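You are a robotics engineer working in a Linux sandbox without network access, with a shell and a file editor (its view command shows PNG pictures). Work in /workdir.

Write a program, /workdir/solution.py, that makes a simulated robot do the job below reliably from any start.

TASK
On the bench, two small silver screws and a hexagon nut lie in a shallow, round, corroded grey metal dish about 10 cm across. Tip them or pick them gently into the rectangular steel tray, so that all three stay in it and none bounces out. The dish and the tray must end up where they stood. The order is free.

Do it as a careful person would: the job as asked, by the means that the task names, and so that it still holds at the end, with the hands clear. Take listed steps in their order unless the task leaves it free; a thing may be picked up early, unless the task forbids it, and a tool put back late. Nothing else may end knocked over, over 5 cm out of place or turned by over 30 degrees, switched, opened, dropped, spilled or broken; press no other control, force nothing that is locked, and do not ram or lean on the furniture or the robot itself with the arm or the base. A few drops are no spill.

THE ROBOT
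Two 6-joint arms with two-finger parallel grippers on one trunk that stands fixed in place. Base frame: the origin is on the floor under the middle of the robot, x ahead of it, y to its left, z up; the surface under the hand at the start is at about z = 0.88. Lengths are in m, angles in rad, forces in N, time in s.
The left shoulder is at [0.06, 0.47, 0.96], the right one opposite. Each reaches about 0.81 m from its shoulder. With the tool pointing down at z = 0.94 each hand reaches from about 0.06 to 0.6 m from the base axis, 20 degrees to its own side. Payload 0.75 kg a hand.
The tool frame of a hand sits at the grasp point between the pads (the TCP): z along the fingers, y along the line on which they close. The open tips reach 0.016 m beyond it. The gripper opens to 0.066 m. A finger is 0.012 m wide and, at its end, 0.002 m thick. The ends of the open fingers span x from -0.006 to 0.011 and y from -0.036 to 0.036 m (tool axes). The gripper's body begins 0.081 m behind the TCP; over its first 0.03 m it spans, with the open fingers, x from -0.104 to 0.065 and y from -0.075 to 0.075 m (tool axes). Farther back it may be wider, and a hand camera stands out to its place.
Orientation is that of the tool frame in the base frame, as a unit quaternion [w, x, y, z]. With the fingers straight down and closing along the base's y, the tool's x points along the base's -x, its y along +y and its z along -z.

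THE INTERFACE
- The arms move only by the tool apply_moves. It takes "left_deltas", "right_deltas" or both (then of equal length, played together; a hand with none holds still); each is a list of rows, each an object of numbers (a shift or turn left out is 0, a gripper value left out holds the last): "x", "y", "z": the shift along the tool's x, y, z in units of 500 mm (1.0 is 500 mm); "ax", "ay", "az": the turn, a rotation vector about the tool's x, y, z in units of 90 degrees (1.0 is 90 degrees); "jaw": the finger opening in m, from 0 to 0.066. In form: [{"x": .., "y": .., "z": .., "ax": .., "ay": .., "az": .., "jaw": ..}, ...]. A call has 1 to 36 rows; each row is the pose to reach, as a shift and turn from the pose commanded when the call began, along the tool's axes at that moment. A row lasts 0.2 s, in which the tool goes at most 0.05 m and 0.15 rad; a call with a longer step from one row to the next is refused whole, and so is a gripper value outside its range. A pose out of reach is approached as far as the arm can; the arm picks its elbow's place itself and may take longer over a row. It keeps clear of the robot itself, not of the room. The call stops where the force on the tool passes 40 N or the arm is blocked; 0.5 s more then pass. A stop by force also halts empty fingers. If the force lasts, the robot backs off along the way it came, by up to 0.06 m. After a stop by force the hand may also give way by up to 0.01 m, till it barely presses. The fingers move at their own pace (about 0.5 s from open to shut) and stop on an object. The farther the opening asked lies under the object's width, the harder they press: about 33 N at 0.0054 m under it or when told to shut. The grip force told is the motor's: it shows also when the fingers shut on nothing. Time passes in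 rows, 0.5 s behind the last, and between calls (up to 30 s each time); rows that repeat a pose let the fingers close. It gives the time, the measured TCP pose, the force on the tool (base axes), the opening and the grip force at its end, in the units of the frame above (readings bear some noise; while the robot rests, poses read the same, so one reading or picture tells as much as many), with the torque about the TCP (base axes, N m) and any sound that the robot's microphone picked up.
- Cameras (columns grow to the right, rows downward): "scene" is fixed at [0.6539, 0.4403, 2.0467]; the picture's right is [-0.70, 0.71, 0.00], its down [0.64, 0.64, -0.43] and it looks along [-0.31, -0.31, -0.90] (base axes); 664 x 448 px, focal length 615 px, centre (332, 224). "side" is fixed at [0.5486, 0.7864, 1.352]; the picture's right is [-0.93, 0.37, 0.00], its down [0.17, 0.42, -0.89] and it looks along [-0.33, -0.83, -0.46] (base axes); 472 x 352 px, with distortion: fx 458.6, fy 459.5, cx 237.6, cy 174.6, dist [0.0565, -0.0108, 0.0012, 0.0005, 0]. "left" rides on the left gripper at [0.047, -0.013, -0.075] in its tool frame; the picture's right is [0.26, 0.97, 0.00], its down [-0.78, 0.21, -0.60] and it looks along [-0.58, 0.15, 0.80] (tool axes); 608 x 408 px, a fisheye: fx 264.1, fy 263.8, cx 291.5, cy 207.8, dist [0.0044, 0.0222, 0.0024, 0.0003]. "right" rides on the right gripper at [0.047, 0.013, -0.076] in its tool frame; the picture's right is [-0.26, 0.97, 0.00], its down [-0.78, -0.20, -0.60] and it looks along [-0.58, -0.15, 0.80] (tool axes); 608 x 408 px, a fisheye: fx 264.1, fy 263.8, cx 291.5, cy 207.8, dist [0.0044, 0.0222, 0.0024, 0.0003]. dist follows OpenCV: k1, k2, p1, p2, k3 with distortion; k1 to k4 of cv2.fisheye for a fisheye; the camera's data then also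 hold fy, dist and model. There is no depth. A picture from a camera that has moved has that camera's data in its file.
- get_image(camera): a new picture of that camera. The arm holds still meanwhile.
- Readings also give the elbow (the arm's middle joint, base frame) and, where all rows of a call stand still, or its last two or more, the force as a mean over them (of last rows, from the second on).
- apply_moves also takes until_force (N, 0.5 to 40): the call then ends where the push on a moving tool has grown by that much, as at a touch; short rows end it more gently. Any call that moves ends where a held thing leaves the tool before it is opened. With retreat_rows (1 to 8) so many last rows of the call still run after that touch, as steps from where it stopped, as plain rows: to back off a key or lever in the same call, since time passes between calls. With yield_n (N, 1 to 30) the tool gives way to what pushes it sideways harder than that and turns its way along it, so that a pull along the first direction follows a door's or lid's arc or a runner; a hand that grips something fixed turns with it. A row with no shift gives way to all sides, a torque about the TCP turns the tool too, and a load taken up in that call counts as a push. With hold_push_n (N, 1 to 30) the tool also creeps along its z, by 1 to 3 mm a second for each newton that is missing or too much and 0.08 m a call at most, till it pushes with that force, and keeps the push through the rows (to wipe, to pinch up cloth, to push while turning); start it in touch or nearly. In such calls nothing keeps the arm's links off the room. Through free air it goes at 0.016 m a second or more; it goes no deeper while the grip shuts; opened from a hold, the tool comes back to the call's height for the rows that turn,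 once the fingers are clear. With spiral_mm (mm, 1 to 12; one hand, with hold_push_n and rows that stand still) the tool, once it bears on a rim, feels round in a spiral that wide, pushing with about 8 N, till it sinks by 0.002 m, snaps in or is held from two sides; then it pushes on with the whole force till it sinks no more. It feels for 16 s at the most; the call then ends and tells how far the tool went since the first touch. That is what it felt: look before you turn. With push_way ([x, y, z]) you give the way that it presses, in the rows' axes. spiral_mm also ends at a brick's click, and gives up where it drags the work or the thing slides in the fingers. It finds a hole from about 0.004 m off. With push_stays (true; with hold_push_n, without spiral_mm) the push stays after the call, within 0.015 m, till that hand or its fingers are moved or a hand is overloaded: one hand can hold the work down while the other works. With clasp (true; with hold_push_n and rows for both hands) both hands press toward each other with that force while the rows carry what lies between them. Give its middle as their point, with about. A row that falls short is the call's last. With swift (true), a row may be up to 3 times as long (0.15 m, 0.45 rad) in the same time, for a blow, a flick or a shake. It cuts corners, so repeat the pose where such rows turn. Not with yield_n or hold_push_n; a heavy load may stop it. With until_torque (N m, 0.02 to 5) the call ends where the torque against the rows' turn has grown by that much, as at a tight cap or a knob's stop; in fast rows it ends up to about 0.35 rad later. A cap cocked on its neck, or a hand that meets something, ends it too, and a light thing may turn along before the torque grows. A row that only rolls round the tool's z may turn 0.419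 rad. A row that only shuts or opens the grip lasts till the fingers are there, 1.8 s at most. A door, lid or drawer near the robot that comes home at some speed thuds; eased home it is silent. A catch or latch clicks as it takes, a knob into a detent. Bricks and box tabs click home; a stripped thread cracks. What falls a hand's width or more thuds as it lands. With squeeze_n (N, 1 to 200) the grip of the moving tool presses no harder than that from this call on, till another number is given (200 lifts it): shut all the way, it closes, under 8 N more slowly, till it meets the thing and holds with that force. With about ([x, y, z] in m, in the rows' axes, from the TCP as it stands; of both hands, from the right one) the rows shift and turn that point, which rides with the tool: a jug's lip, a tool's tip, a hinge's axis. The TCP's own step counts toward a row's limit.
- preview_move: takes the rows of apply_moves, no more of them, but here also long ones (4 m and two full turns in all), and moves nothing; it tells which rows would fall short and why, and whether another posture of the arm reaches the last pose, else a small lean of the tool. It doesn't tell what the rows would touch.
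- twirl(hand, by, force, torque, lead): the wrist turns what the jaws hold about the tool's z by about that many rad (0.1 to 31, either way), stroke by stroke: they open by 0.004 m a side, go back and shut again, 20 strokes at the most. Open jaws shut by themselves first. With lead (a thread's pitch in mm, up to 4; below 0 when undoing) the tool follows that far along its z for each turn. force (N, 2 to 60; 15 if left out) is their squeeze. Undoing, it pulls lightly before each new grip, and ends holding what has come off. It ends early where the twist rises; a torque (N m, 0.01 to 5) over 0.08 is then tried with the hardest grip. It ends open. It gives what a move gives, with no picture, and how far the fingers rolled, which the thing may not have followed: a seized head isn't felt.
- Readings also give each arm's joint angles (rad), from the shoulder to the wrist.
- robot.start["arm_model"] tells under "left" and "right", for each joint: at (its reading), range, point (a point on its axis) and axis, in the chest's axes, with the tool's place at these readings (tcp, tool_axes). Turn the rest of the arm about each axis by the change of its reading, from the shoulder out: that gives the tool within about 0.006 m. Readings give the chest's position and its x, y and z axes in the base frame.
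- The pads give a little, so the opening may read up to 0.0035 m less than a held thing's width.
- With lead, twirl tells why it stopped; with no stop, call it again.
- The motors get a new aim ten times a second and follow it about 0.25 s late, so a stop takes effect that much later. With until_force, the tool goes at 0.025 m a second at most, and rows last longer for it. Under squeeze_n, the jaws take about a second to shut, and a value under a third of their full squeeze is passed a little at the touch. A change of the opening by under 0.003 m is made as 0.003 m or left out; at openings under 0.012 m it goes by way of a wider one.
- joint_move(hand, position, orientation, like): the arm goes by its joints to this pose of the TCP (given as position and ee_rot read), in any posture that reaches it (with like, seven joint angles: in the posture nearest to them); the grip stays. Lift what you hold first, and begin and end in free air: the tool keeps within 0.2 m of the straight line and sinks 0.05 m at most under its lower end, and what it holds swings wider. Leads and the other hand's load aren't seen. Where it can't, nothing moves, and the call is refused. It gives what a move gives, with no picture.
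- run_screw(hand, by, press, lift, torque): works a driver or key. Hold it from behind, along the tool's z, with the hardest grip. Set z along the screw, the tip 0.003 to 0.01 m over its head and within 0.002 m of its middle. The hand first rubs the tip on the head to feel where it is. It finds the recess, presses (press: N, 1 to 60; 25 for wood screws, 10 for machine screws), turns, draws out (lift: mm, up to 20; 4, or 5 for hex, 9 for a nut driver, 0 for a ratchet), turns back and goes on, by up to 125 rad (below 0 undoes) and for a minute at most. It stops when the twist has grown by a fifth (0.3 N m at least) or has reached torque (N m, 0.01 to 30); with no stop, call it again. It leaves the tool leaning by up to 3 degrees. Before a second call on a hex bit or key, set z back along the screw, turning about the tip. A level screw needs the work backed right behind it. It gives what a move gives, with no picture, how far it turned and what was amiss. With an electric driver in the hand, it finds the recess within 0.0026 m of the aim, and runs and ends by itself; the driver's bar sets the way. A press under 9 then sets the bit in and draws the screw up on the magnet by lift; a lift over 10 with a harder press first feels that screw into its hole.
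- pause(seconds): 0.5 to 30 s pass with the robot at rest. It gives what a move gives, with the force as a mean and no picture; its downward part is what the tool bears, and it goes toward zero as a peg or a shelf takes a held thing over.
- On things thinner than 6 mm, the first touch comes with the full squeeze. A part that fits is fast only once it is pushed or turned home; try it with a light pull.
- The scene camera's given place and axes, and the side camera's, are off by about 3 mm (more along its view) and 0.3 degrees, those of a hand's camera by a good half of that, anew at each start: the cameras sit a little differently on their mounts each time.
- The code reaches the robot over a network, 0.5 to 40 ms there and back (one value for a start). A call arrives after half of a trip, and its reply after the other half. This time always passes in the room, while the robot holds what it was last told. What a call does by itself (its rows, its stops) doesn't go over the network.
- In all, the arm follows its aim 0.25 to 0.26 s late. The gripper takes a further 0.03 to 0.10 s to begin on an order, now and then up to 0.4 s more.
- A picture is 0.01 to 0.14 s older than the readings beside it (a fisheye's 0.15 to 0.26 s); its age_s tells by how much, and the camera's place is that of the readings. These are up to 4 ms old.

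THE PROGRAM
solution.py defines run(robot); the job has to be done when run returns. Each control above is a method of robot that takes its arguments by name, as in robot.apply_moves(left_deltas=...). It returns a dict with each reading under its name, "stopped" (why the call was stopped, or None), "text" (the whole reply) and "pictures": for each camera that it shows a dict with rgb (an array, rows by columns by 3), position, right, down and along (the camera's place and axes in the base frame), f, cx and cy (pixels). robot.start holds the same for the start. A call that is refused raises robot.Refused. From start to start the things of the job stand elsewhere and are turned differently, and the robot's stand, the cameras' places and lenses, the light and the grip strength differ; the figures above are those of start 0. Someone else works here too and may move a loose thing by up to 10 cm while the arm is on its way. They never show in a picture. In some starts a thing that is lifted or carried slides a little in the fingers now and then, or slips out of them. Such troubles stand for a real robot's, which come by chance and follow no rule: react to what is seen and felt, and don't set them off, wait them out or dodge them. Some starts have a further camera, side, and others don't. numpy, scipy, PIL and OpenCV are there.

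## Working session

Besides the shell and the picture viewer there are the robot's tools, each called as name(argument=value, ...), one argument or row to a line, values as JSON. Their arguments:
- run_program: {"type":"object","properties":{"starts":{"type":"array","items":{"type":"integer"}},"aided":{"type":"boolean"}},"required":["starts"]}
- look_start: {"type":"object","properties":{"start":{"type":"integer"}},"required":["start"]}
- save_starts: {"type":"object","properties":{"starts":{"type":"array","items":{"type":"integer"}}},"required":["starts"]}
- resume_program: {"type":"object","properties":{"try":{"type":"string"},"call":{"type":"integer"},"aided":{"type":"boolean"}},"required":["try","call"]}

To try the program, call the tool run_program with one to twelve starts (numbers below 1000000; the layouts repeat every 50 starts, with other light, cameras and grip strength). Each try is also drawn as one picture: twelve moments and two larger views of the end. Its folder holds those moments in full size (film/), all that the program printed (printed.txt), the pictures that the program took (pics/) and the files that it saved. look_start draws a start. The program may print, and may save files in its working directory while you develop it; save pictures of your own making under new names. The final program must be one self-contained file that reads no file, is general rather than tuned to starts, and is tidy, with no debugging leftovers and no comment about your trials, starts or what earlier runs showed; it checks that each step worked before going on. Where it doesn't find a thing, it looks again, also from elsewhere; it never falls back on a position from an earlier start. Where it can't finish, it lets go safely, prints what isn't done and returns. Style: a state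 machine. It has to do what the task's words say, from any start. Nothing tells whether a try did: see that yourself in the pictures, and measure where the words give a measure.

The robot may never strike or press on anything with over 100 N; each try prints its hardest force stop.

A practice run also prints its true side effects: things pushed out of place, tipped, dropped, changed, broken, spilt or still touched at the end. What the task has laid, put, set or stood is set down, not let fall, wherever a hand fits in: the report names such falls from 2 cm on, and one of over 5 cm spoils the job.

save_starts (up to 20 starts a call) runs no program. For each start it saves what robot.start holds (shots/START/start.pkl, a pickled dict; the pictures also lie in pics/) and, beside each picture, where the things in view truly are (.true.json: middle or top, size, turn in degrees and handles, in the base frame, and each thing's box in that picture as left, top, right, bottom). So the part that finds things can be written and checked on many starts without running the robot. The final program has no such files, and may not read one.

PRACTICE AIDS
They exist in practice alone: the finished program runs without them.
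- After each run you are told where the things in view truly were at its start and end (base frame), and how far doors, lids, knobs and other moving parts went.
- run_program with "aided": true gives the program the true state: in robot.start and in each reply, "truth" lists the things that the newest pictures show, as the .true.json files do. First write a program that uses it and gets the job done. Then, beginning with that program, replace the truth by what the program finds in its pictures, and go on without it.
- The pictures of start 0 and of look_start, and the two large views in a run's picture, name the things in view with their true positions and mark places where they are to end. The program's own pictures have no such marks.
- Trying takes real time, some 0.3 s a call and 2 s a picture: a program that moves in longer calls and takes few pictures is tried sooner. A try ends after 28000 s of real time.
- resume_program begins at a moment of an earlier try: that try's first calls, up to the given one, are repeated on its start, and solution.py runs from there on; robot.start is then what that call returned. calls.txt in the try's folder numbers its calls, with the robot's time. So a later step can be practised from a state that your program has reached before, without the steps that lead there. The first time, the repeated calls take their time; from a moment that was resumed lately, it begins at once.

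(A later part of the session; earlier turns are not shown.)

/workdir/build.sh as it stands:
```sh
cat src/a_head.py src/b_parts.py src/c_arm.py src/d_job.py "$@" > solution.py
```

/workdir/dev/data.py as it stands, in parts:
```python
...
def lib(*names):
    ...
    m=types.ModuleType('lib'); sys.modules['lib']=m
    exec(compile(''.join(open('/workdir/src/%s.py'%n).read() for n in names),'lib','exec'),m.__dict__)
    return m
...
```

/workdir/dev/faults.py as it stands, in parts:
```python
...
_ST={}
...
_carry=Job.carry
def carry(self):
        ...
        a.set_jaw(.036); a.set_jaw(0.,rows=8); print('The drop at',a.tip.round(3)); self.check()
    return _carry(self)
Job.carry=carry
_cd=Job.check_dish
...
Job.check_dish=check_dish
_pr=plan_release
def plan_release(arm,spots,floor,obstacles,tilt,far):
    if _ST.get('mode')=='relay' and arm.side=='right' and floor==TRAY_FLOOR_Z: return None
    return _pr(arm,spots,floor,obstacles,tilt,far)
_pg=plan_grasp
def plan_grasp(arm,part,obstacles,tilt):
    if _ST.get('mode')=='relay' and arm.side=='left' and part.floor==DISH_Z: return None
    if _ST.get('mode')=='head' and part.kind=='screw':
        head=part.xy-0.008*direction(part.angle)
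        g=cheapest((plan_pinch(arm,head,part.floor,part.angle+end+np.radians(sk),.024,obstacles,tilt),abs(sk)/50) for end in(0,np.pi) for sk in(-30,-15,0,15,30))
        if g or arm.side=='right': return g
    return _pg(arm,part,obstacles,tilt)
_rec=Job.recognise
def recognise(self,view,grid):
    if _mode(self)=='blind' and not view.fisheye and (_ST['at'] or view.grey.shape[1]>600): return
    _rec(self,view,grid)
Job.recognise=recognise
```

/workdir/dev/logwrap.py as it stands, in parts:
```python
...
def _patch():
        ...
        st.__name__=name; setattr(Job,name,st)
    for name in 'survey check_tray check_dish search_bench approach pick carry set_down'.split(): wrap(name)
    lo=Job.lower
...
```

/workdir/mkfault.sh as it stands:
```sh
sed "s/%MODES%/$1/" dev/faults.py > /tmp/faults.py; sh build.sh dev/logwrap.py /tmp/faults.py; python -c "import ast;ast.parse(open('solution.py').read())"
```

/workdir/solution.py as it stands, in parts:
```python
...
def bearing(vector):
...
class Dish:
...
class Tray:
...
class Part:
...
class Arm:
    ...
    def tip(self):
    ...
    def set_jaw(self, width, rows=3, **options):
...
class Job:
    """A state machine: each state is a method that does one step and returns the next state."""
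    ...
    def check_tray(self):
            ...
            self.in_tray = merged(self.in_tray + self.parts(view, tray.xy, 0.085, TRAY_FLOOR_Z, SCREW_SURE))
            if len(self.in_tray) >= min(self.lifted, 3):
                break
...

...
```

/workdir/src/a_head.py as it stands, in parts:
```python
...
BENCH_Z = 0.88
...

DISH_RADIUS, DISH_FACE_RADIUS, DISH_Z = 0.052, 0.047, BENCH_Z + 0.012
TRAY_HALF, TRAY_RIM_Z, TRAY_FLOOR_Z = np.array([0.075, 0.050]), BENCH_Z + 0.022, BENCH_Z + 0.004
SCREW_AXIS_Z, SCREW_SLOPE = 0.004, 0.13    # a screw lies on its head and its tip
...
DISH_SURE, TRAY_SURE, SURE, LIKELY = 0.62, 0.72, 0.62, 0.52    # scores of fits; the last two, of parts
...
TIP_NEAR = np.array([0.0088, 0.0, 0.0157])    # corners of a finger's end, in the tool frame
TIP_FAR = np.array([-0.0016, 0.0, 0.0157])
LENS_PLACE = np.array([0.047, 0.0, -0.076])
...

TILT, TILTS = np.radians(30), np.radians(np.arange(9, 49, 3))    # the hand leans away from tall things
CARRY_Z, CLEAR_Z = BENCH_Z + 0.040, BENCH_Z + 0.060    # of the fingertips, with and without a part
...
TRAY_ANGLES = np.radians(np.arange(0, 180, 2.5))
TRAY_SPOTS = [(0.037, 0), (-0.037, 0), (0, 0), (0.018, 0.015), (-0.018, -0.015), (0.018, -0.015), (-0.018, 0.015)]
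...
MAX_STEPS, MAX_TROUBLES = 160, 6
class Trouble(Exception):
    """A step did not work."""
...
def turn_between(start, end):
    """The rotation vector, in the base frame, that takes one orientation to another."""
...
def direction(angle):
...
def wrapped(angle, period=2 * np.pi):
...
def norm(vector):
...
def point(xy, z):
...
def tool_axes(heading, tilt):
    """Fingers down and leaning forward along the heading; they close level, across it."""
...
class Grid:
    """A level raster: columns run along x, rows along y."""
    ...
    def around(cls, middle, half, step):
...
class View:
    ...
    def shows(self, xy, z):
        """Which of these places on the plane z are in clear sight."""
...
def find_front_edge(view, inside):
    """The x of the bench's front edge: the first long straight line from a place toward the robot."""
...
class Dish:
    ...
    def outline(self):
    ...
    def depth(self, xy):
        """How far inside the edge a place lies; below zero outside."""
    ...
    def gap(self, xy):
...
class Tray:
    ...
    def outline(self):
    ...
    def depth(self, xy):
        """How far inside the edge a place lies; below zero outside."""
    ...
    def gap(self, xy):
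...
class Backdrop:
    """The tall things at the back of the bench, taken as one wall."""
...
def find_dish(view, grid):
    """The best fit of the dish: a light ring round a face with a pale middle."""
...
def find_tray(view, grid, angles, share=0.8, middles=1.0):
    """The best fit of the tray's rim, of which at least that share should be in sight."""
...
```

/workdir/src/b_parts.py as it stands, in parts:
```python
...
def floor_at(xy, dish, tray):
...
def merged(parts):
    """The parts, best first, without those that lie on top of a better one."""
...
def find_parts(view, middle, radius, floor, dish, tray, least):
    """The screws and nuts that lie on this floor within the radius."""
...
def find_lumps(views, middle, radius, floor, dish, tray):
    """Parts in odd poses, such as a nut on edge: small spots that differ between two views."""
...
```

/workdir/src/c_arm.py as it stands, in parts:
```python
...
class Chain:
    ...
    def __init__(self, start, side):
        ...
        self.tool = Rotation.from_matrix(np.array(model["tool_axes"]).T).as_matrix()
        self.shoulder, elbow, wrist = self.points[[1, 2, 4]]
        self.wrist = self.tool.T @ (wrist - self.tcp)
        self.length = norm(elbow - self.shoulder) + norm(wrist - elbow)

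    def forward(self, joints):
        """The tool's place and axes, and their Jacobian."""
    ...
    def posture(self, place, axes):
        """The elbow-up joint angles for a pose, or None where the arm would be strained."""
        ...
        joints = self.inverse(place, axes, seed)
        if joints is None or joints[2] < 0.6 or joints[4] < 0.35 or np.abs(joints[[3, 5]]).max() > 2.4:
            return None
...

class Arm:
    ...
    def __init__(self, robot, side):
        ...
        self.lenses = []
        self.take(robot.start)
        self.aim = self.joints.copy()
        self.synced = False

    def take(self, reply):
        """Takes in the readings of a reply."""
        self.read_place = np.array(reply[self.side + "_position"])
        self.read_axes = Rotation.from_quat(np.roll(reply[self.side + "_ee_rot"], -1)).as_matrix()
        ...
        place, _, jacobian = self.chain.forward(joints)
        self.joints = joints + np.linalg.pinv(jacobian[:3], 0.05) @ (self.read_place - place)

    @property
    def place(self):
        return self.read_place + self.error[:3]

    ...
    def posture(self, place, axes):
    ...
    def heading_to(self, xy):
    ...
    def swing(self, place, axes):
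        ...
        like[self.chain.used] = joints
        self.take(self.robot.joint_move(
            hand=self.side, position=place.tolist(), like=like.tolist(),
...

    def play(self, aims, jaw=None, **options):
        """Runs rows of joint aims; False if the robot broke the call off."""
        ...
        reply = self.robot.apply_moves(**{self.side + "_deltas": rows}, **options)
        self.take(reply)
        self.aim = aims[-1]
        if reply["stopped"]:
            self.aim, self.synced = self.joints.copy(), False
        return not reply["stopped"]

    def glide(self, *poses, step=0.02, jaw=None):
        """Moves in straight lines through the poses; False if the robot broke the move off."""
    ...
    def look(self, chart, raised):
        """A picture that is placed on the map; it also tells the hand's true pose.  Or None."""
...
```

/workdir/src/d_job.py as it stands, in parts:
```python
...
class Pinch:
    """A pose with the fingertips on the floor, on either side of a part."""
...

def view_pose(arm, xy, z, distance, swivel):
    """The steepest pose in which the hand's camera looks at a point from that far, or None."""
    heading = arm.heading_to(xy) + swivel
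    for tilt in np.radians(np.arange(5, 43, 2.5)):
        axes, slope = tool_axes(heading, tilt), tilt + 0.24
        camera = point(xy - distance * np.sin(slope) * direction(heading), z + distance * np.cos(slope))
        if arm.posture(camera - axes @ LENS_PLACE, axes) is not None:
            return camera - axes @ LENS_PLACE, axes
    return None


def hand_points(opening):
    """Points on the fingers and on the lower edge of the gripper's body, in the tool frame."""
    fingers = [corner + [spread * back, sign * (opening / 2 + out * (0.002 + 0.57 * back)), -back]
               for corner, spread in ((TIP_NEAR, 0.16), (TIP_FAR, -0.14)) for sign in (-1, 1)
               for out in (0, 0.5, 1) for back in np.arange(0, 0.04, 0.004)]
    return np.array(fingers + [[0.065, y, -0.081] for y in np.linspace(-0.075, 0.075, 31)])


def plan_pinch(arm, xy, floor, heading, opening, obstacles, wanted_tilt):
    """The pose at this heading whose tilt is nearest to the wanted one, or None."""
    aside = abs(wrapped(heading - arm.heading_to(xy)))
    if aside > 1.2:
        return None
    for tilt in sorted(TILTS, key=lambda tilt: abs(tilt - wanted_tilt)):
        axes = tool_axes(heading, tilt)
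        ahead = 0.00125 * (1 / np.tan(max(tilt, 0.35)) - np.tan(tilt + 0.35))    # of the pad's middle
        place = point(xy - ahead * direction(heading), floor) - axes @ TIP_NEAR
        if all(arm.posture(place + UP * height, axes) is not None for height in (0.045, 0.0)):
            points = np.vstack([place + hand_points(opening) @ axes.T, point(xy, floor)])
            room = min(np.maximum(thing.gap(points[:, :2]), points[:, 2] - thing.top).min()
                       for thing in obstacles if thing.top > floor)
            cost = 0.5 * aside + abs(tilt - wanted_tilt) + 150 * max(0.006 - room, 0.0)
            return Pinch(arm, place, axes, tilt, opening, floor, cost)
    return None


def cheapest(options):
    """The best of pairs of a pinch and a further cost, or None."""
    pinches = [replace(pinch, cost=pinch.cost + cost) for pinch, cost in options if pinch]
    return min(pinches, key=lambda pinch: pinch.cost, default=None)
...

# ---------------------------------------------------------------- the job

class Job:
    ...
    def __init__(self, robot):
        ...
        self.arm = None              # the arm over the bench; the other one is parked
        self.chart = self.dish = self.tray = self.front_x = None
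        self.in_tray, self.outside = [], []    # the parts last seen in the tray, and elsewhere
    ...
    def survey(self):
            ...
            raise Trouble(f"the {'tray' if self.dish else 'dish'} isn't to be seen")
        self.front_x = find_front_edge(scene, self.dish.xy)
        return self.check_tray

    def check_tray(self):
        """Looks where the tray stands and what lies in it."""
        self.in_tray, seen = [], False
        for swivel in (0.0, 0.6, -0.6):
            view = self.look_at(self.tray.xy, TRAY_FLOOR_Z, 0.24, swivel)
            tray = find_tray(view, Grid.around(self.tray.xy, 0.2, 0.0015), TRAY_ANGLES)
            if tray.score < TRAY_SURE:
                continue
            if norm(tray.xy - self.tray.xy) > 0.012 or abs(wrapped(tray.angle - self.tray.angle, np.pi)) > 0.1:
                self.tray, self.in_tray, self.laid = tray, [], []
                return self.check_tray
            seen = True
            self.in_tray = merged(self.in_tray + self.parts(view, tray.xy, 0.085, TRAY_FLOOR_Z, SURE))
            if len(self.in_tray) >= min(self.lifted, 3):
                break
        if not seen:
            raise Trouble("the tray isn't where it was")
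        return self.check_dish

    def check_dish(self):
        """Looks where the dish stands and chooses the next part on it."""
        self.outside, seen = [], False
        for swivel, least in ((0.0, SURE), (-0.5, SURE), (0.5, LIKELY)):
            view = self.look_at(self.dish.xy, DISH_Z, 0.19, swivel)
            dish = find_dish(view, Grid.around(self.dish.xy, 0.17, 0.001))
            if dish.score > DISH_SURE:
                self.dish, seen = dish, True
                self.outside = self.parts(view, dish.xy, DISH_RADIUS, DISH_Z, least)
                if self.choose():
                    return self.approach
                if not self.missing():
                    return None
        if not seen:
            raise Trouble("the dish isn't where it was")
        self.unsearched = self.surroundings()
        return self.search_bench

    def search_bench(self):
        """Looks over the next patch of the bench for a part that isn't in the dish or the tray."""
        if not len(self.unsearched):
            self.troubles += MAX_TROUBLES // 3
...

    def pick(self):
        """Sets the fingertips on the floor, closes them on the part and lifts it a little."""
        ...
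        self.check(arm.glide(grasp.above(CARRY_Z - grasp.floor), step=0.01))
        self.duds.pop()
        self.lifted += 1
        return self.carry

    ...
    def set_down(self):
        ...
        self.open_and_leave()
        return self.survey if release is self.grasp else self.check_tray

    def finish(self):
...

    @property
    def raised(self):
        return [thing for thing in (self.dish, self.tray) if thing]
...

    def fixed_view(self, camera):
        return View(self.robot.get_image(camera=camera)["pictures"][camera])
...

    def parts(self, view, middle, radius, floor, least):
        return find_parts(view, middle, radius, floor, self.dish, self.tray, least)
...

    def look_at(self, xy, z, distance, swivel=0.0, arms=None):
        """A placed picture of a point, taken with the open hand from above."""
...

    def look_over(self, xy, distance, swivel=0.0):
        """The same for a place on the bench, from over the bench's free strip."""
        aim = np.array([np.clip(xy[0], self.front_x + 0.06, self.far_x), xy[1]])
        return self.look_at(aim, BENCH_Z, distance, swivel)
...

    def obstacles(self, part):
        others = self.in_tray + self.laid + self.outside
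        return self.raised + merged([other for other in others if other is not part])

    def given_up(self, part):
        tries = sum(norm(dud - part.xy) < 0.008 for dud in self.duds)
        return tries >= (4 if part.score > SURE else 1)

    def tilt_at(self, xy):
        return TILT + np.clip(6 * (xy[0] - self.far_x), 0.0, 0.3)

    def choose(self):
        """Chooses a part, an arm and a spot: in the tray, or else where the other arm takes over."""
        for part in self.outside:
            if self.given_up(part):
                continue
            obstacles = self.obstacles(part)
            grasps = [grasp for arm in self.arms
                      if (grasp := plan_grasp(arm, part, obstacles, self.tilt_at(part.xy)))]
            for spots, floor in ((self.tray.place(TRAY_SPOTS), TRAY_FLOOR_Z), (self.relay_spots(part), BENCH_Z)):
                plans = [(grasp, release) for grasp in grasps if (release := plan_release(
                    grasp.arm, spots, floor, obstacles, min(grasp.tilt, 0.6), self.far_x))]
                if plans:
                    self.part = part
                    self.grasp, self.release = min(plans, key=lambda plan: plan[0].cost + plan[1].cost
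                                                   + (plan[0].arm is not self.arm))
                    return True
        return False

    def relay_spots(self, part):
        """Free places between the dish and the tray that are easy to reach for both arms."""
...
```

```bash
cd /workdir && python - <<'E'
def sub(path,old,new):
    s=open(path).read(); assert s.count(old)==1,(path,old,s.count(old)); open(path,'w').write(s.replace(old,new))
def between(path,a,b,new):
    s=open(path).read(); i=s.index(a); j=s.index(b,i); open(path,'w').write(s[:i]+new+s[j:])
A,B,C,D=('src/%s.py'%n for n in('a_head','b_parts','c_arm','d_job'))
# arm
sub(C,'''        self.shoulder, elbow, wrist = self.points[[1, 2, 4]]
        self.wrist = self.tool.T @ (wrist - self.tcp)
        self.length = norm(elbow - self.shoulder) + norm(wrist - elbow)
''','''        self.shoulder = self.points[1]
        self.wrist = self.tool.T @ (self.points[4] - self.tcp)
        place, axes, _ = self.forward(np.where(np.arange(6) == 2, LEAST_BEND, self.zero))
        self.length = norm(place + axes @ self.wrist - self.shoulder)
''')
sub(C,'joints[2] < 0.6 or joints[4]','joints[2] < LEAST_BEND or joints[4]')
sub(A,'''TILT, TILTS =''','''LEAST_BEND, EASY_BEND = 0.6, 0.85    # of the elbow; a stretched arm reads its friction as a large force
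TILT, TILTS =''')
sub(C,'''        self.take(robot.start)
        self.aim = self.joints.copy()
        self.synced = False

    def take(self, reply):
        """Takes in the readings of a reply."""
''','''        self.aim, self.synced = None, False
        self.take(robot.start)

    def take(self, reply):
        """Takes in the readings of a reply; False if the robot broke the call off."""
''')
sub(C,''' @ (self.read_place - place)
''',''' @ (self.read_place - place)
        if reply.get("stopped") or self.aim is None:
            self.aim, self.synced = self.joints.copy(), False
        return not reply.get("stopped")
''')
between(C,'        self.take(self.robot.joint_move(','    def play(','''        reply = self.robot.joint_move(
            hand=self.side, position=place.tolist(), like=like.tolist(),
            orientation=np.roll(Rotation.from_matrix(axes).as_quat(), 1).tolist())
        self.aim, self.synced = joints, True
        self.take(reply)

''')
between(C,'''        self.take(reply)
        self.aim = aims[-1]''','    def glide(','''        self.aim = aims[-1]
        return self.take(reply)

''')
# planners
between(D,'def view_pose(','# ---------------------------------------------------------------- the job','''def view_pose(arm, xy, z, distance, swivel):
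    """A steep but easy pose in which the hand's camera looks at a point from that far, or None."""
    heading, options = arm.heading_to(xy) + swivel, []
    for tilt in np.radians(np.arange(5, 43, 2.5)):
        axes, slope = tool_axes(heading, tilt), tilt + 0.24
        camera = point(xy - distance * np.sin(slope) * direction(heading), z + distance * np.cos(slope))
        pose = camera - axes @ LENS_PLACE, axes
        joints = arm.posture(*pose)
        if joints is not None:
            options.append((tilt + max(EASY_BEND - joints[2], 0.0), pose))
    return min(options, key=lambda option: option[0])[1] if options else None


def hand_points(opening):
    """Points on the fingers and on the lower edges of the gripper's body, in the tool frame."""
    fingers = [corner + [spread * back, sign * (opening / 2 + out * (0.002 + 0.57 * back)), -back]
               for corner, spread in ((TIP_NEAR, 0.16), (TIP_FAR, -0.14)) for sign in (-1, 1)
               for out in (0, 0.5, 1) for back in np.arange(0, 0.04, 0.004)]
    return np.array(fingers + [[x, y, -0.081] for x in (-0.104, 0.065) for y in np.linspace(-0.075, 0.075, 31)])


def pinches(arm, xy, floor, heading, opening, obstacles, wanted_tilt, cost):
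    """The poses at this heading, one for each tilt, whether the arm reaches them or not."""
    aside = abs(wrapped(heading - arm.heading_to(xy)))
    if aside > 1.2:
        return
    hand = hand_points(opening)
    for tilt in TILTS:
        axes = tool_axes(heading, tilt)
        ahead = 0.00125 * (1 / np.tan(max(tilt, 0.35)) - np.tan(tilt + 0.35))    # of the pad's middle
        place = point(xy - ahead * direction(heading), floor) - axes @ TIP_NEAR
        points = np.vstack([place + hand @ axes.T, point(xy, floor)])
        rooms = [np.maximum(thing.gap(points[:, :2]), points[:, 2] - thing.top).min()
                 for thing in obstacles if thing.top > floor]
        squeeze = sum(60 * max(0.006 - room, 0.0) + 250 * max(0.002 - room, 0.0) for room in rooms)
        yield Pinch(arm, place, axes, tilt, opening, floor, cost + 0.5 * aside + abs(tilt - wanted_tilt) + squeeze)


def cheapest(options):
    """The best of the pinches that the arm reaches, or None."""
    return next((pinch for pinch in sorted(options, key=lambda pinch: pinch.cost)
                 if all(pinch.arm.posture(*pinch.above(height)) is not None for height in (0.045, 0.0))), None)


def plan_grasp(arm, part, obstacles):
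    """Takes a nut by two flats, and a screw by its two ends, or else across its head or shank."""
    if part.kind == "nut":
        ways = [(0.0, np.radians(30 + skew + flat), 0.034, abs(skew) / 100)
                for flat in range(0, 360, 60) for skew in (-15, 0, 15, 30)]
    elif part.kind == "screw":
        ways = [(0.0, side, 0.034, 0.0) for side in (-np.pi / 2, np.pi / 2)]
        ways += [(along, np.radians(end + skew), opening, cost + abs(skew) / 50)
                 for along, opening, cost in ((-0.008, 0.024, 0.0), (-0.008, 0.017, 0.25), (0.0, 0.017, 0.5))
                 for end in (0, 180) for skew in (-30, -15, 0, 15, 30)]
    else:
        ways = [(0.0, np.radians(heading), 0.042, 0.0) for heading in range(0, 360, 15)]
    options = []
    for along, swivel, opening, cost in ways:
        heading = part.angle + swivel
        for off_middle, risk in ((0.0, 0.0), (-0.002, 0.2), (0.002, 0.2), (-0.004, 0.55)):
            xy = part.xy + along * direction(part.angle) + off_middle * direction(heading)
            options += pinches(arm, xy, part.floor, heading, opening, obstacles, TILT, cost + risk)
    return cheapest(options)


def plan_release(grasp, spots, floor, obstacles):
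    """The best of the spots to set a part down at; they come in the order of preference."""
    options = []
    for rank, xy in enumerate(spots):
        crowding = sum(100 * max(0.02 - thing.gap(xy), 0.0) for thing in obstacles if thing.top > floor)
        for swivel in (-0.6, -0.3, 0.0, 0.3, 0.6):
            options += pinches(grasp.arm, xy, floor, grasp.arm.heading_to(xy) + swivel, 0.034, obstacles,
                               min(grasp.tilt, 0.6), 0.08 * rank + crowding)
    return cheapest(options)


''')
# job
sub(D,'self.chart = self.dish = self.tray = self.front_x = None','self.chart = self.dish = self.tray = self.backdrop = self.front_x = None')
sub(D,'''        self.front_x = find_front_edge(scene, self.dish.xy)
''','''        self.front_x = find_front_edge(scene, self.dish.xy)
        self.backdrop = self.backdrop or Backdrop(self.dish.xy[0] + FREE_BEHIND_DISH)
''')
sub(A,'''
DISH_RADIUS, DISH_FACE''','''FREE_BEHIND_DISH = 0.12    # farther back, tall things may stand

DISH_RADIUS, DISH_FACE''')
between(D,'    def check_tray(','    def pick(','''    def check_tray(self):
        """Looks where the tray stands and what lies in it."""
        self.in_tray, views = [], []
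        for swivel in (0.0, 0.6, -0.6):
            view = self.look_at(self.tray.xy, TRAY_FLOOR_Z, 0.24, swivel)
            tray = find_tray(view, Grid.around(self.tray.xy, 0.2, 0.0015), TRAY_ANGLES)
            if tray.score < TRAY_SURE:
                continue
            if norm(tray.xy - self.tray.xy) > 0.012 or abs(wrapped(tray.angle - self.tray.angle, np.pi)) > 0.1:
                self.tray = tray
                return self.check_tray
            views.append(view)
            self.in_tray = merged(self.in_tray + self.parts(views, tray.xy, 0.085, TRAY_FLOOR_Z, SURE))
            if len(self.in_tray) >= min(self.lifted - len(self.strays), 3):
                break
        if not views:
            raise Trouble("the tray isn't where it was")
        self.laid = [part for part in self.laid if self.tray.depth(part.xy) > 0]
        return self.check_dish

    def check_dish(self):
        """Looks where the dish stands and chooses the next part on it."""
        self.outside, views = [], []
        for swivel, least in ((0.0, SURE), (-0.5, SURE), (0.5, LIKELY)):
            view = self.look_at(self.dish.xy, DISH_Z, 0.19, swivel)
            dish = find_dish(view, Grid.around(self.dish.xy, 0.17, 0.001))
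            if dish.score > DISH_SURE:
                views = (views if norm(dish.xy - self.dish.xy) < 0.003 else []) + [view]
                self.dish = dish
                self.outside = self.parts(views, dish.xy, DISH_RADIUS, DISH_Z, least)
                if self.choose():
                    return self.approach
                if not self.missing():
                    return None
        if not views:
            raise Trouble("the dish isn't where it was")
        self.unsearched = self.surroundings()
        return self.search_bench

    def search_bench(self):
        """Looks over the next patch of the bench for a part that isn't in the dish or the tray."""
        if not len(self.unsearched):
            self.troubles += MAX_TROUBLES // 3
            self.duds = []
            raise Trouble("a part is missing, and not to be seen on the bench")
        likely = np.array(self.strays or [self.dish.xy])
        nearest = self.unsearched[norm(self.unsearched[:, None] - likely).min(1).argmin()]
        views = [self.look_over(nearest, 0.21, swivel) for swivel in (0.3, -0.3)]
        away = norm(self.unsearched - nearest)
        shown = np.all([view.shows(self.unsearched, BENCH_Z) for view in views], 0)
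        self.unsearched = self.unsearched[away > np.where(shown, 0.08, 0.03)]
        for seeming in self.bench_parts(views, nearest, 0.1, LIKELY):
            views = [self.look_over(seeming.xy, 0.17, swivel)
                     for swivel in ((-0.3, 0.3) if seeming.kind == "lump" else (0.1,))]
            self.outside = self.bench_parts(views, seeming.xy, 0.04, LIKELY if seeming.score > SURE else SURE)
            if self.choose():
                return self.approach
            self.duds.append(seeming.xy)
        return self.search_bench

    def approach(self):
        """Brings the open fingers over the part and looks at it from there."""
        arm, part = self.grasp.arm, self.part
        if arm is not self.arm:
            self.look_at(part.xy, part.floor, 0.19, arms=[arm])
        self.check(arm.glide(self.grasp.above(0.045), self.grasp.above(0.028), jaw=self.grasp.opening))
        view = arm.look(self.chart, self.raised)
        found = view and self.confirmed(part, view)
        grasp = found and plan_grasp(arm, found, self.obstacles(part))
        if not grasp:
            self.duds.append(part.xy)
            return self.check_dish
        if grasp.opening != self.grasp.opening or norm(turn_between(grasp.axes, self.grasp.axes)) > 0.3:
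            self.check(arm.glide(grasp.above(0.028), jaw=grasp.opening))
            arm.look(self.chart, self.raised)
        self.part, self.grasp = found, grasp
        return self.pick

''')
sub(D,'''        self.duds.pop()
        self.lifted += 1
''','''        self.duds.pop()
        self.lifted += 1
''')
sub(D,'''        return self.survey if release is self.grasp else self.check_tray
''','''        if release is self.grasp:
            return self.survey
        self.unsearched = self.surroundings()
        return self.check_tray if release.floor == TRAY_FLOOR_Z else self.search_bench
''')
between(D,'''    @property
    def far_x''','    def fixed_view','')
between(D,'    def parts(self','    def look_at(','''    def parts(self, views, middle, radius, floor, least):
        """The parts in the newest view and, if there is one before it, the lumps between the two."""
        found = find_parts(views[-1], middle, radius, floor, self.dish, self.tray, least)
        if len(views) > 1:
            found += find_lumps(views[-2:], middle, radius, floor, self.dish, self.tray)
        return merged(found)

    def bench_parts(self, views, middle, radius, least):
        return [part for part in self.parts(views, middle, radius, BENCH_Z, least)
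                if self.front_x + 0.012 < part.xy[0] < self.backdrop.x - 0.02 and not self.given_up(part)]

    def confirmed(self, part, view):
        """The part as the view from close by has it, or None if it seems to be gone."""
        near = self.parts([view], part.xy, 0.012, part.floor, LIKELY - 0.05)
        found = next((other for other in near if other.kind == part.kind), None)
        if not found:
            return part if part.kind == "lump" or self.tries(part) else None
        clearer_from_above = norm(found.xy - part.xy) < 0.004 and found.score < part.score - 0.1
        return part if clearer_from_above else found

    def missing(self):
        """The kinds of part that are neither seen in the tray nor known to be set down there."""
        seen, laid = ([part.kind for part in parts] for parts in (self.in_tray, self.laid))
        wanted = [kind for kind, count in (("screw", 2), ("nut", 1))
                  for _ in range(count - max(seen.count(kind), laid.count(kind)))]
        return [] if len(laid) >= 3 or len(wanted) <= seen.count("lump") else wanted

    def surroundings(self):
        """Places on the bench round the dish and the tray, to which a part may have strayed."""
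        sides = np.vstack([self.dish.outline(), self.tray.outline()])[:, 1]
        places = Grid((self.front_x + 0.02, sides.min() - 0.14),
                      (self.backdrop.x - 0.03, sides.max() + 0.14), 0.015).places()
        return places[floor_at(places, self.dish, self.tray) == BENCH_Z]

''')
sub(D,'def look_over(self, xy, distance, swivel=0.0):','def look_over(self, xy, distance, swivel):')
sub(D,'self.front_x + 0.06, self.far_x)','self.front_x + 0.06, self.backdrop.x - 0.09)')
between(D,'    def obstacles(','    def relay_spots(','''    def obstacles(self, part):
        others = self.in_tray + self.laid + self.outside
        return self.raised + [self.backdrop] + merged([other for other in others if other is not part])

    def tries(self, part):
        return sum(norm(dud - part.xy) < 0.008 for dud in self.duds)

    def given_up(self, part):
        return self.tries(part) >= (4 if part.score > SURE else 1)

    def choose(self):
        """Chooses a part, an arm and a spot: in the tray, or else where the other arm takes over."""
        for part in self.outside:
            if self.given_up(part):
                continue
            obstacles = self.obstacles(part)
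            grasps = [grasp for arm in self.arms if (grasp := plan_grasp(arm, part, obstacles))]
            for spots, floor in ((self.tray.place(TRAY_SPOTS), TRAY_FLOOR_Z), (self.relay_spots(part), BENCH_Z)):
                plans = [(grasp, release) for grasp in grasps
                         if (release := plan_release(grasp, spots, floor, obstacles))]
                if plans:
                    self.part = part
                    self.grasp, self.release = min(plans, key=lambda plan: plan[0].cost + plan[1].cost
                                                   + (plan[0].arm is not self.arm))
                    return True
        return False

''')
E
sh build.sh && python -c "import solution" && sed -n '/^class Job/,/def survey/p' src/d_job.py
```

```text
class Job:
    """A state machine: each state is a method that does one step and returns the next state."""

    def __init__(self, robot):
        self.robot = robot
        self.arms = [Arm(robot, "left"), Arm(robot, "right")]
        self.arm = None              # the arm over the bench; the other one is parked
        self.chart = self.dish = self.tray = self.backdrop = self.front_x = None
        self.in_tray, self.outside = [], []    # the parts last seen in the tray, and elsewhere
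        self.laid = []               # the parts as they were set down in the tray
        self.part = self.grasp = self.release = None
        self.holding = False
        self.lifted = 0
        self.strays = []             # places at which a part left the fingers outside the tray
        self.duds = []               # places at which a seeming part could not be taken
        self.unsearched = None
        self.tray_doubted = None
        self.troubles = 0

    def run(self):
        state = self.survey
        for _ in range(MAX_STEPS):
            try:
                state = state()
            except Slip:
                print(f"The {self.part.kind} slipped out of the fingers.")
                state = self.check_tray
            except (Trouble, self.robot.Refused) as trouble:
                print(f"{state.__name__}: {trouble}")
                self.troubles += 1
                self.let_go()
                state = self.survey if self.troubles < MAX_TROUBLES else None
            if state is None:
                break
        self.finish()

    # ------------------------------------------------------------ states

    def survey(self):
```

```bash
cd /workdir && python - <<'E'
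def sub(path,old,new):
    s=open(path).read(); assert s.count(old)==1,(path,old,s.count(old)); open(path,'w').write(s.replace(old,new))
def between(path,a,b,new):
    s=open(path).read(); i=s.index(a); j=s.index(b,i); open(path,'w').write(s[:i]+new+s[j:])
A,B,C,D=('src/%s.py'%n for n in('a_head','b_parts','c_arm','d_job'))
sub(D,'min(self.lifted - len(self.strays), 3)','min(self.lifted, 3)')
between(D,'    def missing(','    def surroundings(','''    def missing(self):
        """The kinds of part that are neither seen in the tray nor known to be set down there."""
        seen, laid = ([part.kind for part in parts] for parts in (self.in_tray, self.laid))
        if len(laid) >= 3 or (len(seen) >= 3 and "lump" in seen):
            return []
        return [kind for kind, count in (("screw", 2), ("nut", 1))
                for _ in range(count - max(seen.count(kind), laid.count(kind)))]

''')
between(D,'    def surroundings(','    def look_at(','')
sub(D,'''        self.unsearched = self.surroundings()
        return self.search_bench

''','''        return self.start_search

    def start_search(self):
        """Lists the places on the bench round the dish and the tray to which a part may have strayed."""
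        sides = np.vstack([self.dish.outline(), self.tray.outline()])[:, 1]
        places = Grid((self.front_x + 0.02, sides.min() - 0.14),
                      (self.backdrop.x - 0.03, sides.max() + 0.14), 0.015).places()
        self.unsearched = places[floor_at(places, self.dish, self.tray) == BENCH_Z]
        return self.search_bench

''')
sub(D,'''        self.unsearched = self.surroundings()
        return self.check_tray if release.floor == TRAY_FLOOR_Z else self.search_bench''','''        return self.check_tray if release.floor == TRAY_FLOOR_Z else self.start_search''')
F='dev/faults.py'
between(F,"    return _carry(self)","Job.carry=carry","""    if m=='wall' and n in(_ST['at'],_ST['at']+2) :
        a=self.arm; way=self.tray.xy-self.dish.xy
        for _ in range(200):
            if rng.random()<.5: xy=self.dish.xy+(DISH_RADIUS+rng.uniform(.004,.009))*direction(bearing(way)+rng.uniform(-1.6,1.6)); h=.024
            else:
                xy=self.dish.xy+rng.uniform(-.04,.04,2); d=(self.tray.xy+rng.uniform(-.04,.04,2)-xy); g=rng.uniform(.004,.01); h=.03
                while self.tray.depth(xy)<-g: xy=xy+d*.002
            r=cheapest(pinches(a,xy,BENCH_Z,a.heading_to(xy)+rng.uniform(-.7,.7),.034,[self.backdrop],self.grasp.tilt,0))
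            if r and xy[0]<self.dish.xy[0]+.05: break
        a.glide(r.above(.04),r.above(h)); a.set_jaw(.03); a.glide(r.above(.04)); a.set_jaw(0.,rows=8); print('The drop at',a.tip.round(3)); self.check()
    return _carry(self)
""")
sub(F,'self.far_x','self.backdrop.x-.09')
between(F,"_pr=plan_release","_rec=Job","""_pr=plan_release
def plan_release(grasp,spots,floor,obstacles):
    if _ST.get('mode')=='relay' and grasp.arm.side=='right' and floor==TRAY_FLOOR_Z: return None
    return _pr(grasp,spots,floor,obstacles)
_pg=plan_grasp; _pi=pinches
def plan_grasp(arm,part,obstacles):
    if _ST.get('mode')=='relay' and arm.side=='left' and part.floor==DISH_Z: return None
    if _ST.get('mode') in('head','shank') and part.kind=='screw':
        al=-.008 if _ST['mode']=='head' else 0
        g=cheapest([p for end in(0,np.pi) for sk in(-30,-15,0,15,30) for p in pinches(arm,part.xy+al*direction(part.angle),part.floor,part.angle+end+np.radians(sk),.017,obstacles,TILT,abs(sk)/50)])
        if g or arm.side=='right': return g
    return _pg(arm,part,obstacles)
_fp=find_parts
def find_parts(view,middle,radius,floor,dish,tray,least):
    r=_fp(view,middle,radius,floor,dish,tray,least)
    return [p for p in r if not(_ST.get('mode')=='lump' and p.kind==('nut','screw','nut')[_ST['at']])]
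""")
sub('dev/logwrap.py','check_dish search_bench approach','check_dish start_search search_bench approach')
E
sh build.sh && python -c "import solution"; cat dev/reach.py | head -30; ls shots/0; python - <<'E'
import pickle,json,glob,time,numpy as np,sys
sys.path.insert(0,'/workdir')
import solution as S
class R: pass
out=[]
for k in range(40):
    r=R(); r.start=pickle.load(open('/workdir/shots/%d/start.pkl'%k,'rb')); j=S.Job(r)
    T=json.load(open(glob.glob('/workdir/shots/%d/**/*scene*.true.json'%k,recursive=True)[0]))
    T=T if isinstance(T,list) else T['things']
    g=lambda n:[t for t in T if t['name']==n]
    if not g('corroded end plate') or not g('steel parts tray'): continue
    d=np.array(g('corroded end plate')[0]['centre'][:2]); t=g('steel parts tray')[0]
    j.dish=S.Dish(d); j.tray=S.Tray(np.array(t['centre'][:2]),np.radians(t.get('turn',t.get('turn_deg',0)))); j.backdrop=S.Backdrop(d[0]+.12); j.arm=j.arms[0]
    j.outside=[S.Part('nut',d+[.025,-.01],S.DISH_Z,0,.8),S.Part('screw',d+[-.012,-.027],S.DISH_Z,.36,.9),S.Part('screw',d+[.007,.027],S.DISH_Z,.36,.9)]
    s='%d %s '%(k,d); t0=time.time()
    while j.outside:
        ok=j.choose(); s+='| %s t%.0f o%.0f c%.2f r%.0f %.2f '%(j.grasp.arm.side[0],np.degrees(j.grasp.tilt),1000*j.grasp.opening,j.grasp.cost,np.degrees(j.release.tilt),j.release.cost) if ok else '| none'
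        j.laid.append(S.replace(j.part,xy=(j.release.place+j.release.axes@S.TIP_NEAR)[:2],floor=S.TRAY_FLOOR_Z)); j.outside.pop(0)
    p=S.view_pose(j.arm,d,S.DISH_Z,.19,0); s+=' view %.0f %.2f'%(np.degrees(np.arccos(-p[1][2,2])),j.arm.posture(*p)[2])
    print(s,'%.1fs'%(time.time()-t0))
E
```

```text
import json,glob,pickle,os,sys
import numpy as np
for s in sorted(int(x) for x in os.listdir('shots')):
    th={}
    d=pickle.load(open(f'shots/{s}/start.pkl','rb'))
    for f in glob.glob(f'shots/{s}/pics/*.true.json'):
        for t in json.load(open(f))['things']: th[t['name']]=t
    D=np.array(th['corroded end plate']['centre'][:2]);T=np.array(th['steel parts tray']['centre'][:2])
    L=np.array([.06,.47]);R=np.array([.06,-.47])
    n=np.linalg.norm
    p=d['pictures']
    print(s,'L: %.3f %.3f  R: %.3f %.3f'%(n(D-L),n(T-L),n(D-R),n(T-R)),'scene',p['scene']['position'].round(2),p['scene']['f'],p['scene']['rgb'].shape,p['scene'].get('model'),'side',p['side']['position'].round(2),'hand',p['left']['f'],p['left']['rgb'].shape,p['left'].get('model'),d['left_position'],d['right_position'])
pics
start.pkl
0 [0.43 0.02] | l t30 o34 c0.35 r30 0.00 | l t30 o34 c0.14 r30 0.16 | l t30 o34 c0.18 r30 0.21  view 13 0.91 0.9s
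1 [ 0.43 -0.03] | l t30 o34 c0.33 r30 0.00 | l t30 o34 c0.12 r30 0.16 | l t30 o34 c0.16 r27 0.35  view 18 0.81 0.8s
2 [ 0.43 -0.08] | l t39 o34 c0.50 r33 0.02 | l t36 o34 c0.20 r33 0.18 | l t30 o34 c0.13 r30 0.37  view 25 0.84 0.8s
3 [ 0.43 -0.03] | l t30 o34 c0.33 r30 0.00 | l t30 o34 c0.12 r30 0.16 | l t30 o34 c0.16 r30 0.23  view 18 0.81 0.9s
4 [ 0.43 -0.03] | l t30 o34 c0.33 r30 0.00 | l t30 o34 c0.12 r30 0.16 | l t30 o34 c0.16 r27 0.35  view 18 0.81 0.9s
5 [ 0.43 -0.03] | l t30 o34 c0.33 r30 0.00 | l t30 o34 c0.12 r30 0.16 | l t30 o34 c0.16 r30 0.23  view 18 0.81 0.9s
6 [ 0.48 -0.03] | l t33 o34 c0.47 r33 0.15 | l t33 o34 c0.20 r33 0.16 | l t30 o34 c0.19 r30 0.23  view 25 0.93 0.8s
7 [ 0.48 -0.03] | l t33 o34 c0.47 r33 0.00 | l t33 o34 c0.20 r30 0.21 | l t30 o34 c0.19 r30 0.23  view 25 0.93 0.9s
8 [0.48 0.02] | l t30 o34 c0.34 r30 0.00 | l t30 o34 c0.17 r30 0.16 | l t30 o34 c0.22 r30 0.33  view 18 0.87 0.9s
9 [ 0.48 -0.08] | l t48 o34 c0.68 r33 0.02 | l t42 o34 c0.34 r33 0.18 | l t36 o34 c0.27 r33 0.40  view 30 0.83 0.8s
10 [ 0.43 -0.03] | l t30 o34 c0.33 r30 0.00 | l t30 o34 c0.12 r30 0.16 | l t30 o34 c0.16 r27 0.35  view 18 0.81 0.9s
11 [ 0.48 -0.03] | l t33 o34 c0.47 r33 0.00 | l t33 o34 c0.20 r33 0.16 | l t30 o34 c0.19 r30 0.38  view 25 0.93 0.8s
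12 [0.48 0.02] | l t30 o34 c0.34 r30 0.00 | l t30 o34 c0.17 r30 0.16 | l t30 o34 c0.22 r30 0.23  view 18 0.87 0.9s
13 [ 0.43 -0.03] | l t30 o34 c0.33 r30 0.00 | l t30 o34 c0.12 r30 0.16 | l t30 o34 c0.16 r27 0.35  view 18 0.81 0.9s
14 [ 0.48 -0.03] | l t33 o34 c0.47 r33 0.00 | l t33 o34 c0.20 r30 0.21 | l t30 o34 c0.19 r27 0.35  view 25 0.93 0.9s
15 [ 0.48 -0.08] | l t48 o34 c0.68 r33 0.02 | l t42 o34 c0.34 r33 0.18 | l t36 o34 c0.27 r33 0.40  view 30 0.84 1.6s
16 [ 0.43 -0.13] | l t48 o34 c0.78 r33 0.02 | l t48 o34 c0.39 r30 0.24 | l t36 o34 c0.22 r33 0.40  view 32 0.84 1.5s
17 [ 0.43 -0.03] | l t30 o34 c0.33 r30 0.00 | l t30 o34 c0.12 r30 0.16 | l t30 o34 c0.16 r30 0.35  view 18 0.81 1.6s
18 [ 0.43 -0.03] | l t30 o34 c0.33 r30 0.00 | l t30 o34 c0.12 r30 0.16 | l t30 o34 c0.16 r30 0.38  view 18 0.81 1.5s
19 [ 0.43 -0.03] | l t30 o34 c0.33 r30 0.00 | l t30 o34 c0.12 r30 0.16 | l t30 o34 c0.16 r27 0.35  view 18 0.81 0.9s
20 [0.43 0.02] | l t30 o34 c0.35 r30 0.00 | l t30 o34 c0.14 r30 0.16 | l t30 o34 c0.18 r30 0.22  view 13 0.91 1.1s
21 [0.43 0.02] | l t30 o34 c0.35 r30 0.00 | l t30 o34 c0.14 r30 0.16 | l t30 o34 c0.18 r30 0.23  view 13 0.91 0.9s
22 [ 0.43 -0.03] | l t30 o34 c0.33 r30 0.00 | l t30 o34 c0.12 r30 0.16 | l t30 o34 c0.16 r30 0.38  view 18 0.81 0.9s
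23 [ 0.43 -0.08] | l t39 o34 c0.50 r33 0.02 | l t36 o34 c0.20 r33 0.18 | l t30 o34 c0.13 r30 0.38  view 25 0.84 0.9s
24 [ 0.43 -0.03] | l t30 o34 c0.33 r30 0.00 | l t30 o34 c0.12 r30 0.16 | l t30 o34 c0.16 r30 0.45  view 18 0.81 0.8s
25 [0.43 0.02] | l t30 o34 c0.35 r30 0.00 | l t30 o34 c0.14 r30 0.16 | l t30 o34 c0.18 r27 0.20  view 13 0.91 0.9s
26 [ 0.43 -0.03] | l t30 o34 c0.33 r30 0.00 | l t30 o34 c0.12 r30 0.16 | l t30 o34 c0.16 r30 0.41  view 18 0.81 0.9s
27 [ 0.43 -0.03] | l t30 o34 c0.33 r30 0.00 | l t30 o34 c0.12 r30 0.16 | l t30 o34 c0.16 r30 0.38  view 18 0.81 0.9s
28 [ 0.43 -0.03] | l t30 o34 c0.33 r30 0.00 | l t30 o34 c0.12 r30 0.16 | l t30 o34 c0.16 r27 0.35  view 18 0.81 0.9s
29 [0.48 0.02] | l t30 o34 c0.34 r30 0.00 | l t30 o34 c0.17 r30 0.16 | l t30 o34 c0.22 r27 0.20  view 18 0.87 1.1s
30 [ 0.43 -0.03] | l t30 o34 c0.33 r30 0.00 | l t30 o34 c0.12 r30 0.16 | l t30 o34 c0.16 r30 0.34  view 18 0.81 0.9s
31 [ 0.48 -0.03] | l t33 o34 c0.47 r33 0.00 | l t33 o34 c0.20 r30 0.21 | l t30 o34 c0.19 r30 0.34  view 25 0.93 0.9s
32 [ 0.43 -0.03] | l t30 o34 c0.33 r30 0.00 | l t30 o34 c0.12 r30 0.16 | l t30 o34 c0.16 r27 0.35  view 18 0.81 0.9s
33 [ 0.43 -0.03] | l t30 o34 c0.33 r30 0.00 | l t30 o34 c0.12 r30 0.16 | l t30 o34 c0.16 r30 0.38  view 18 0.81 0.9s
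34 [ 0.48 -0.03] | l t33 o34 c0.47 r30 0.05 | l t33 o34 c0.20 r30 0.21 | l t30 o34 c0.19 r30 0.24  view 25 0.93 0.9s
35 [0.43 0.02] | l t30 o34 c0.35 r30 0.00 | l t30 o34 c0.14 r30 0.16 | l t30 o34 c0.18 r30 0.33  view 13 0.91 1.5s
36 [ 0.43 -0.03] | l t30 o34 c0.33 r30 0.00 | l t30 o34 c0.12 r30 0.16 | l t30 o34 c0.16 r30 0.38  view 18 0.81 1.6s
37 [ 0.43 -0.03] | l t30 o34 c0.33 r30 0.00 | l t30 o34 c0.12 r30 0.23 | l t30 o34 c0.16 r27 0.50  view 18 0.81 0.9s
38 [0.43 0.02] | l t30 o34 c0.35 r30 0.00 | l t30 o34 c0.14 r30 0.16 | l t30 o34 c0.18 r30 0.21  view 13 0.91 0.9s
39 [ 0.43 -0.03] | l t30 o34 c0.33 r30 0.00 | l t30 o34 c0.12 r30 0.16 | l t30 o34 c0.16 r30 0.26  view 18 0.81 0.9s
```

```bash
cd /workdir && sh mkfault.sh "['wall']" && rm -f /tmp/cases_* && df -h /workdir | tail -1
```

```text
/dev/vda        252G  4.3G   77G   6% /
```

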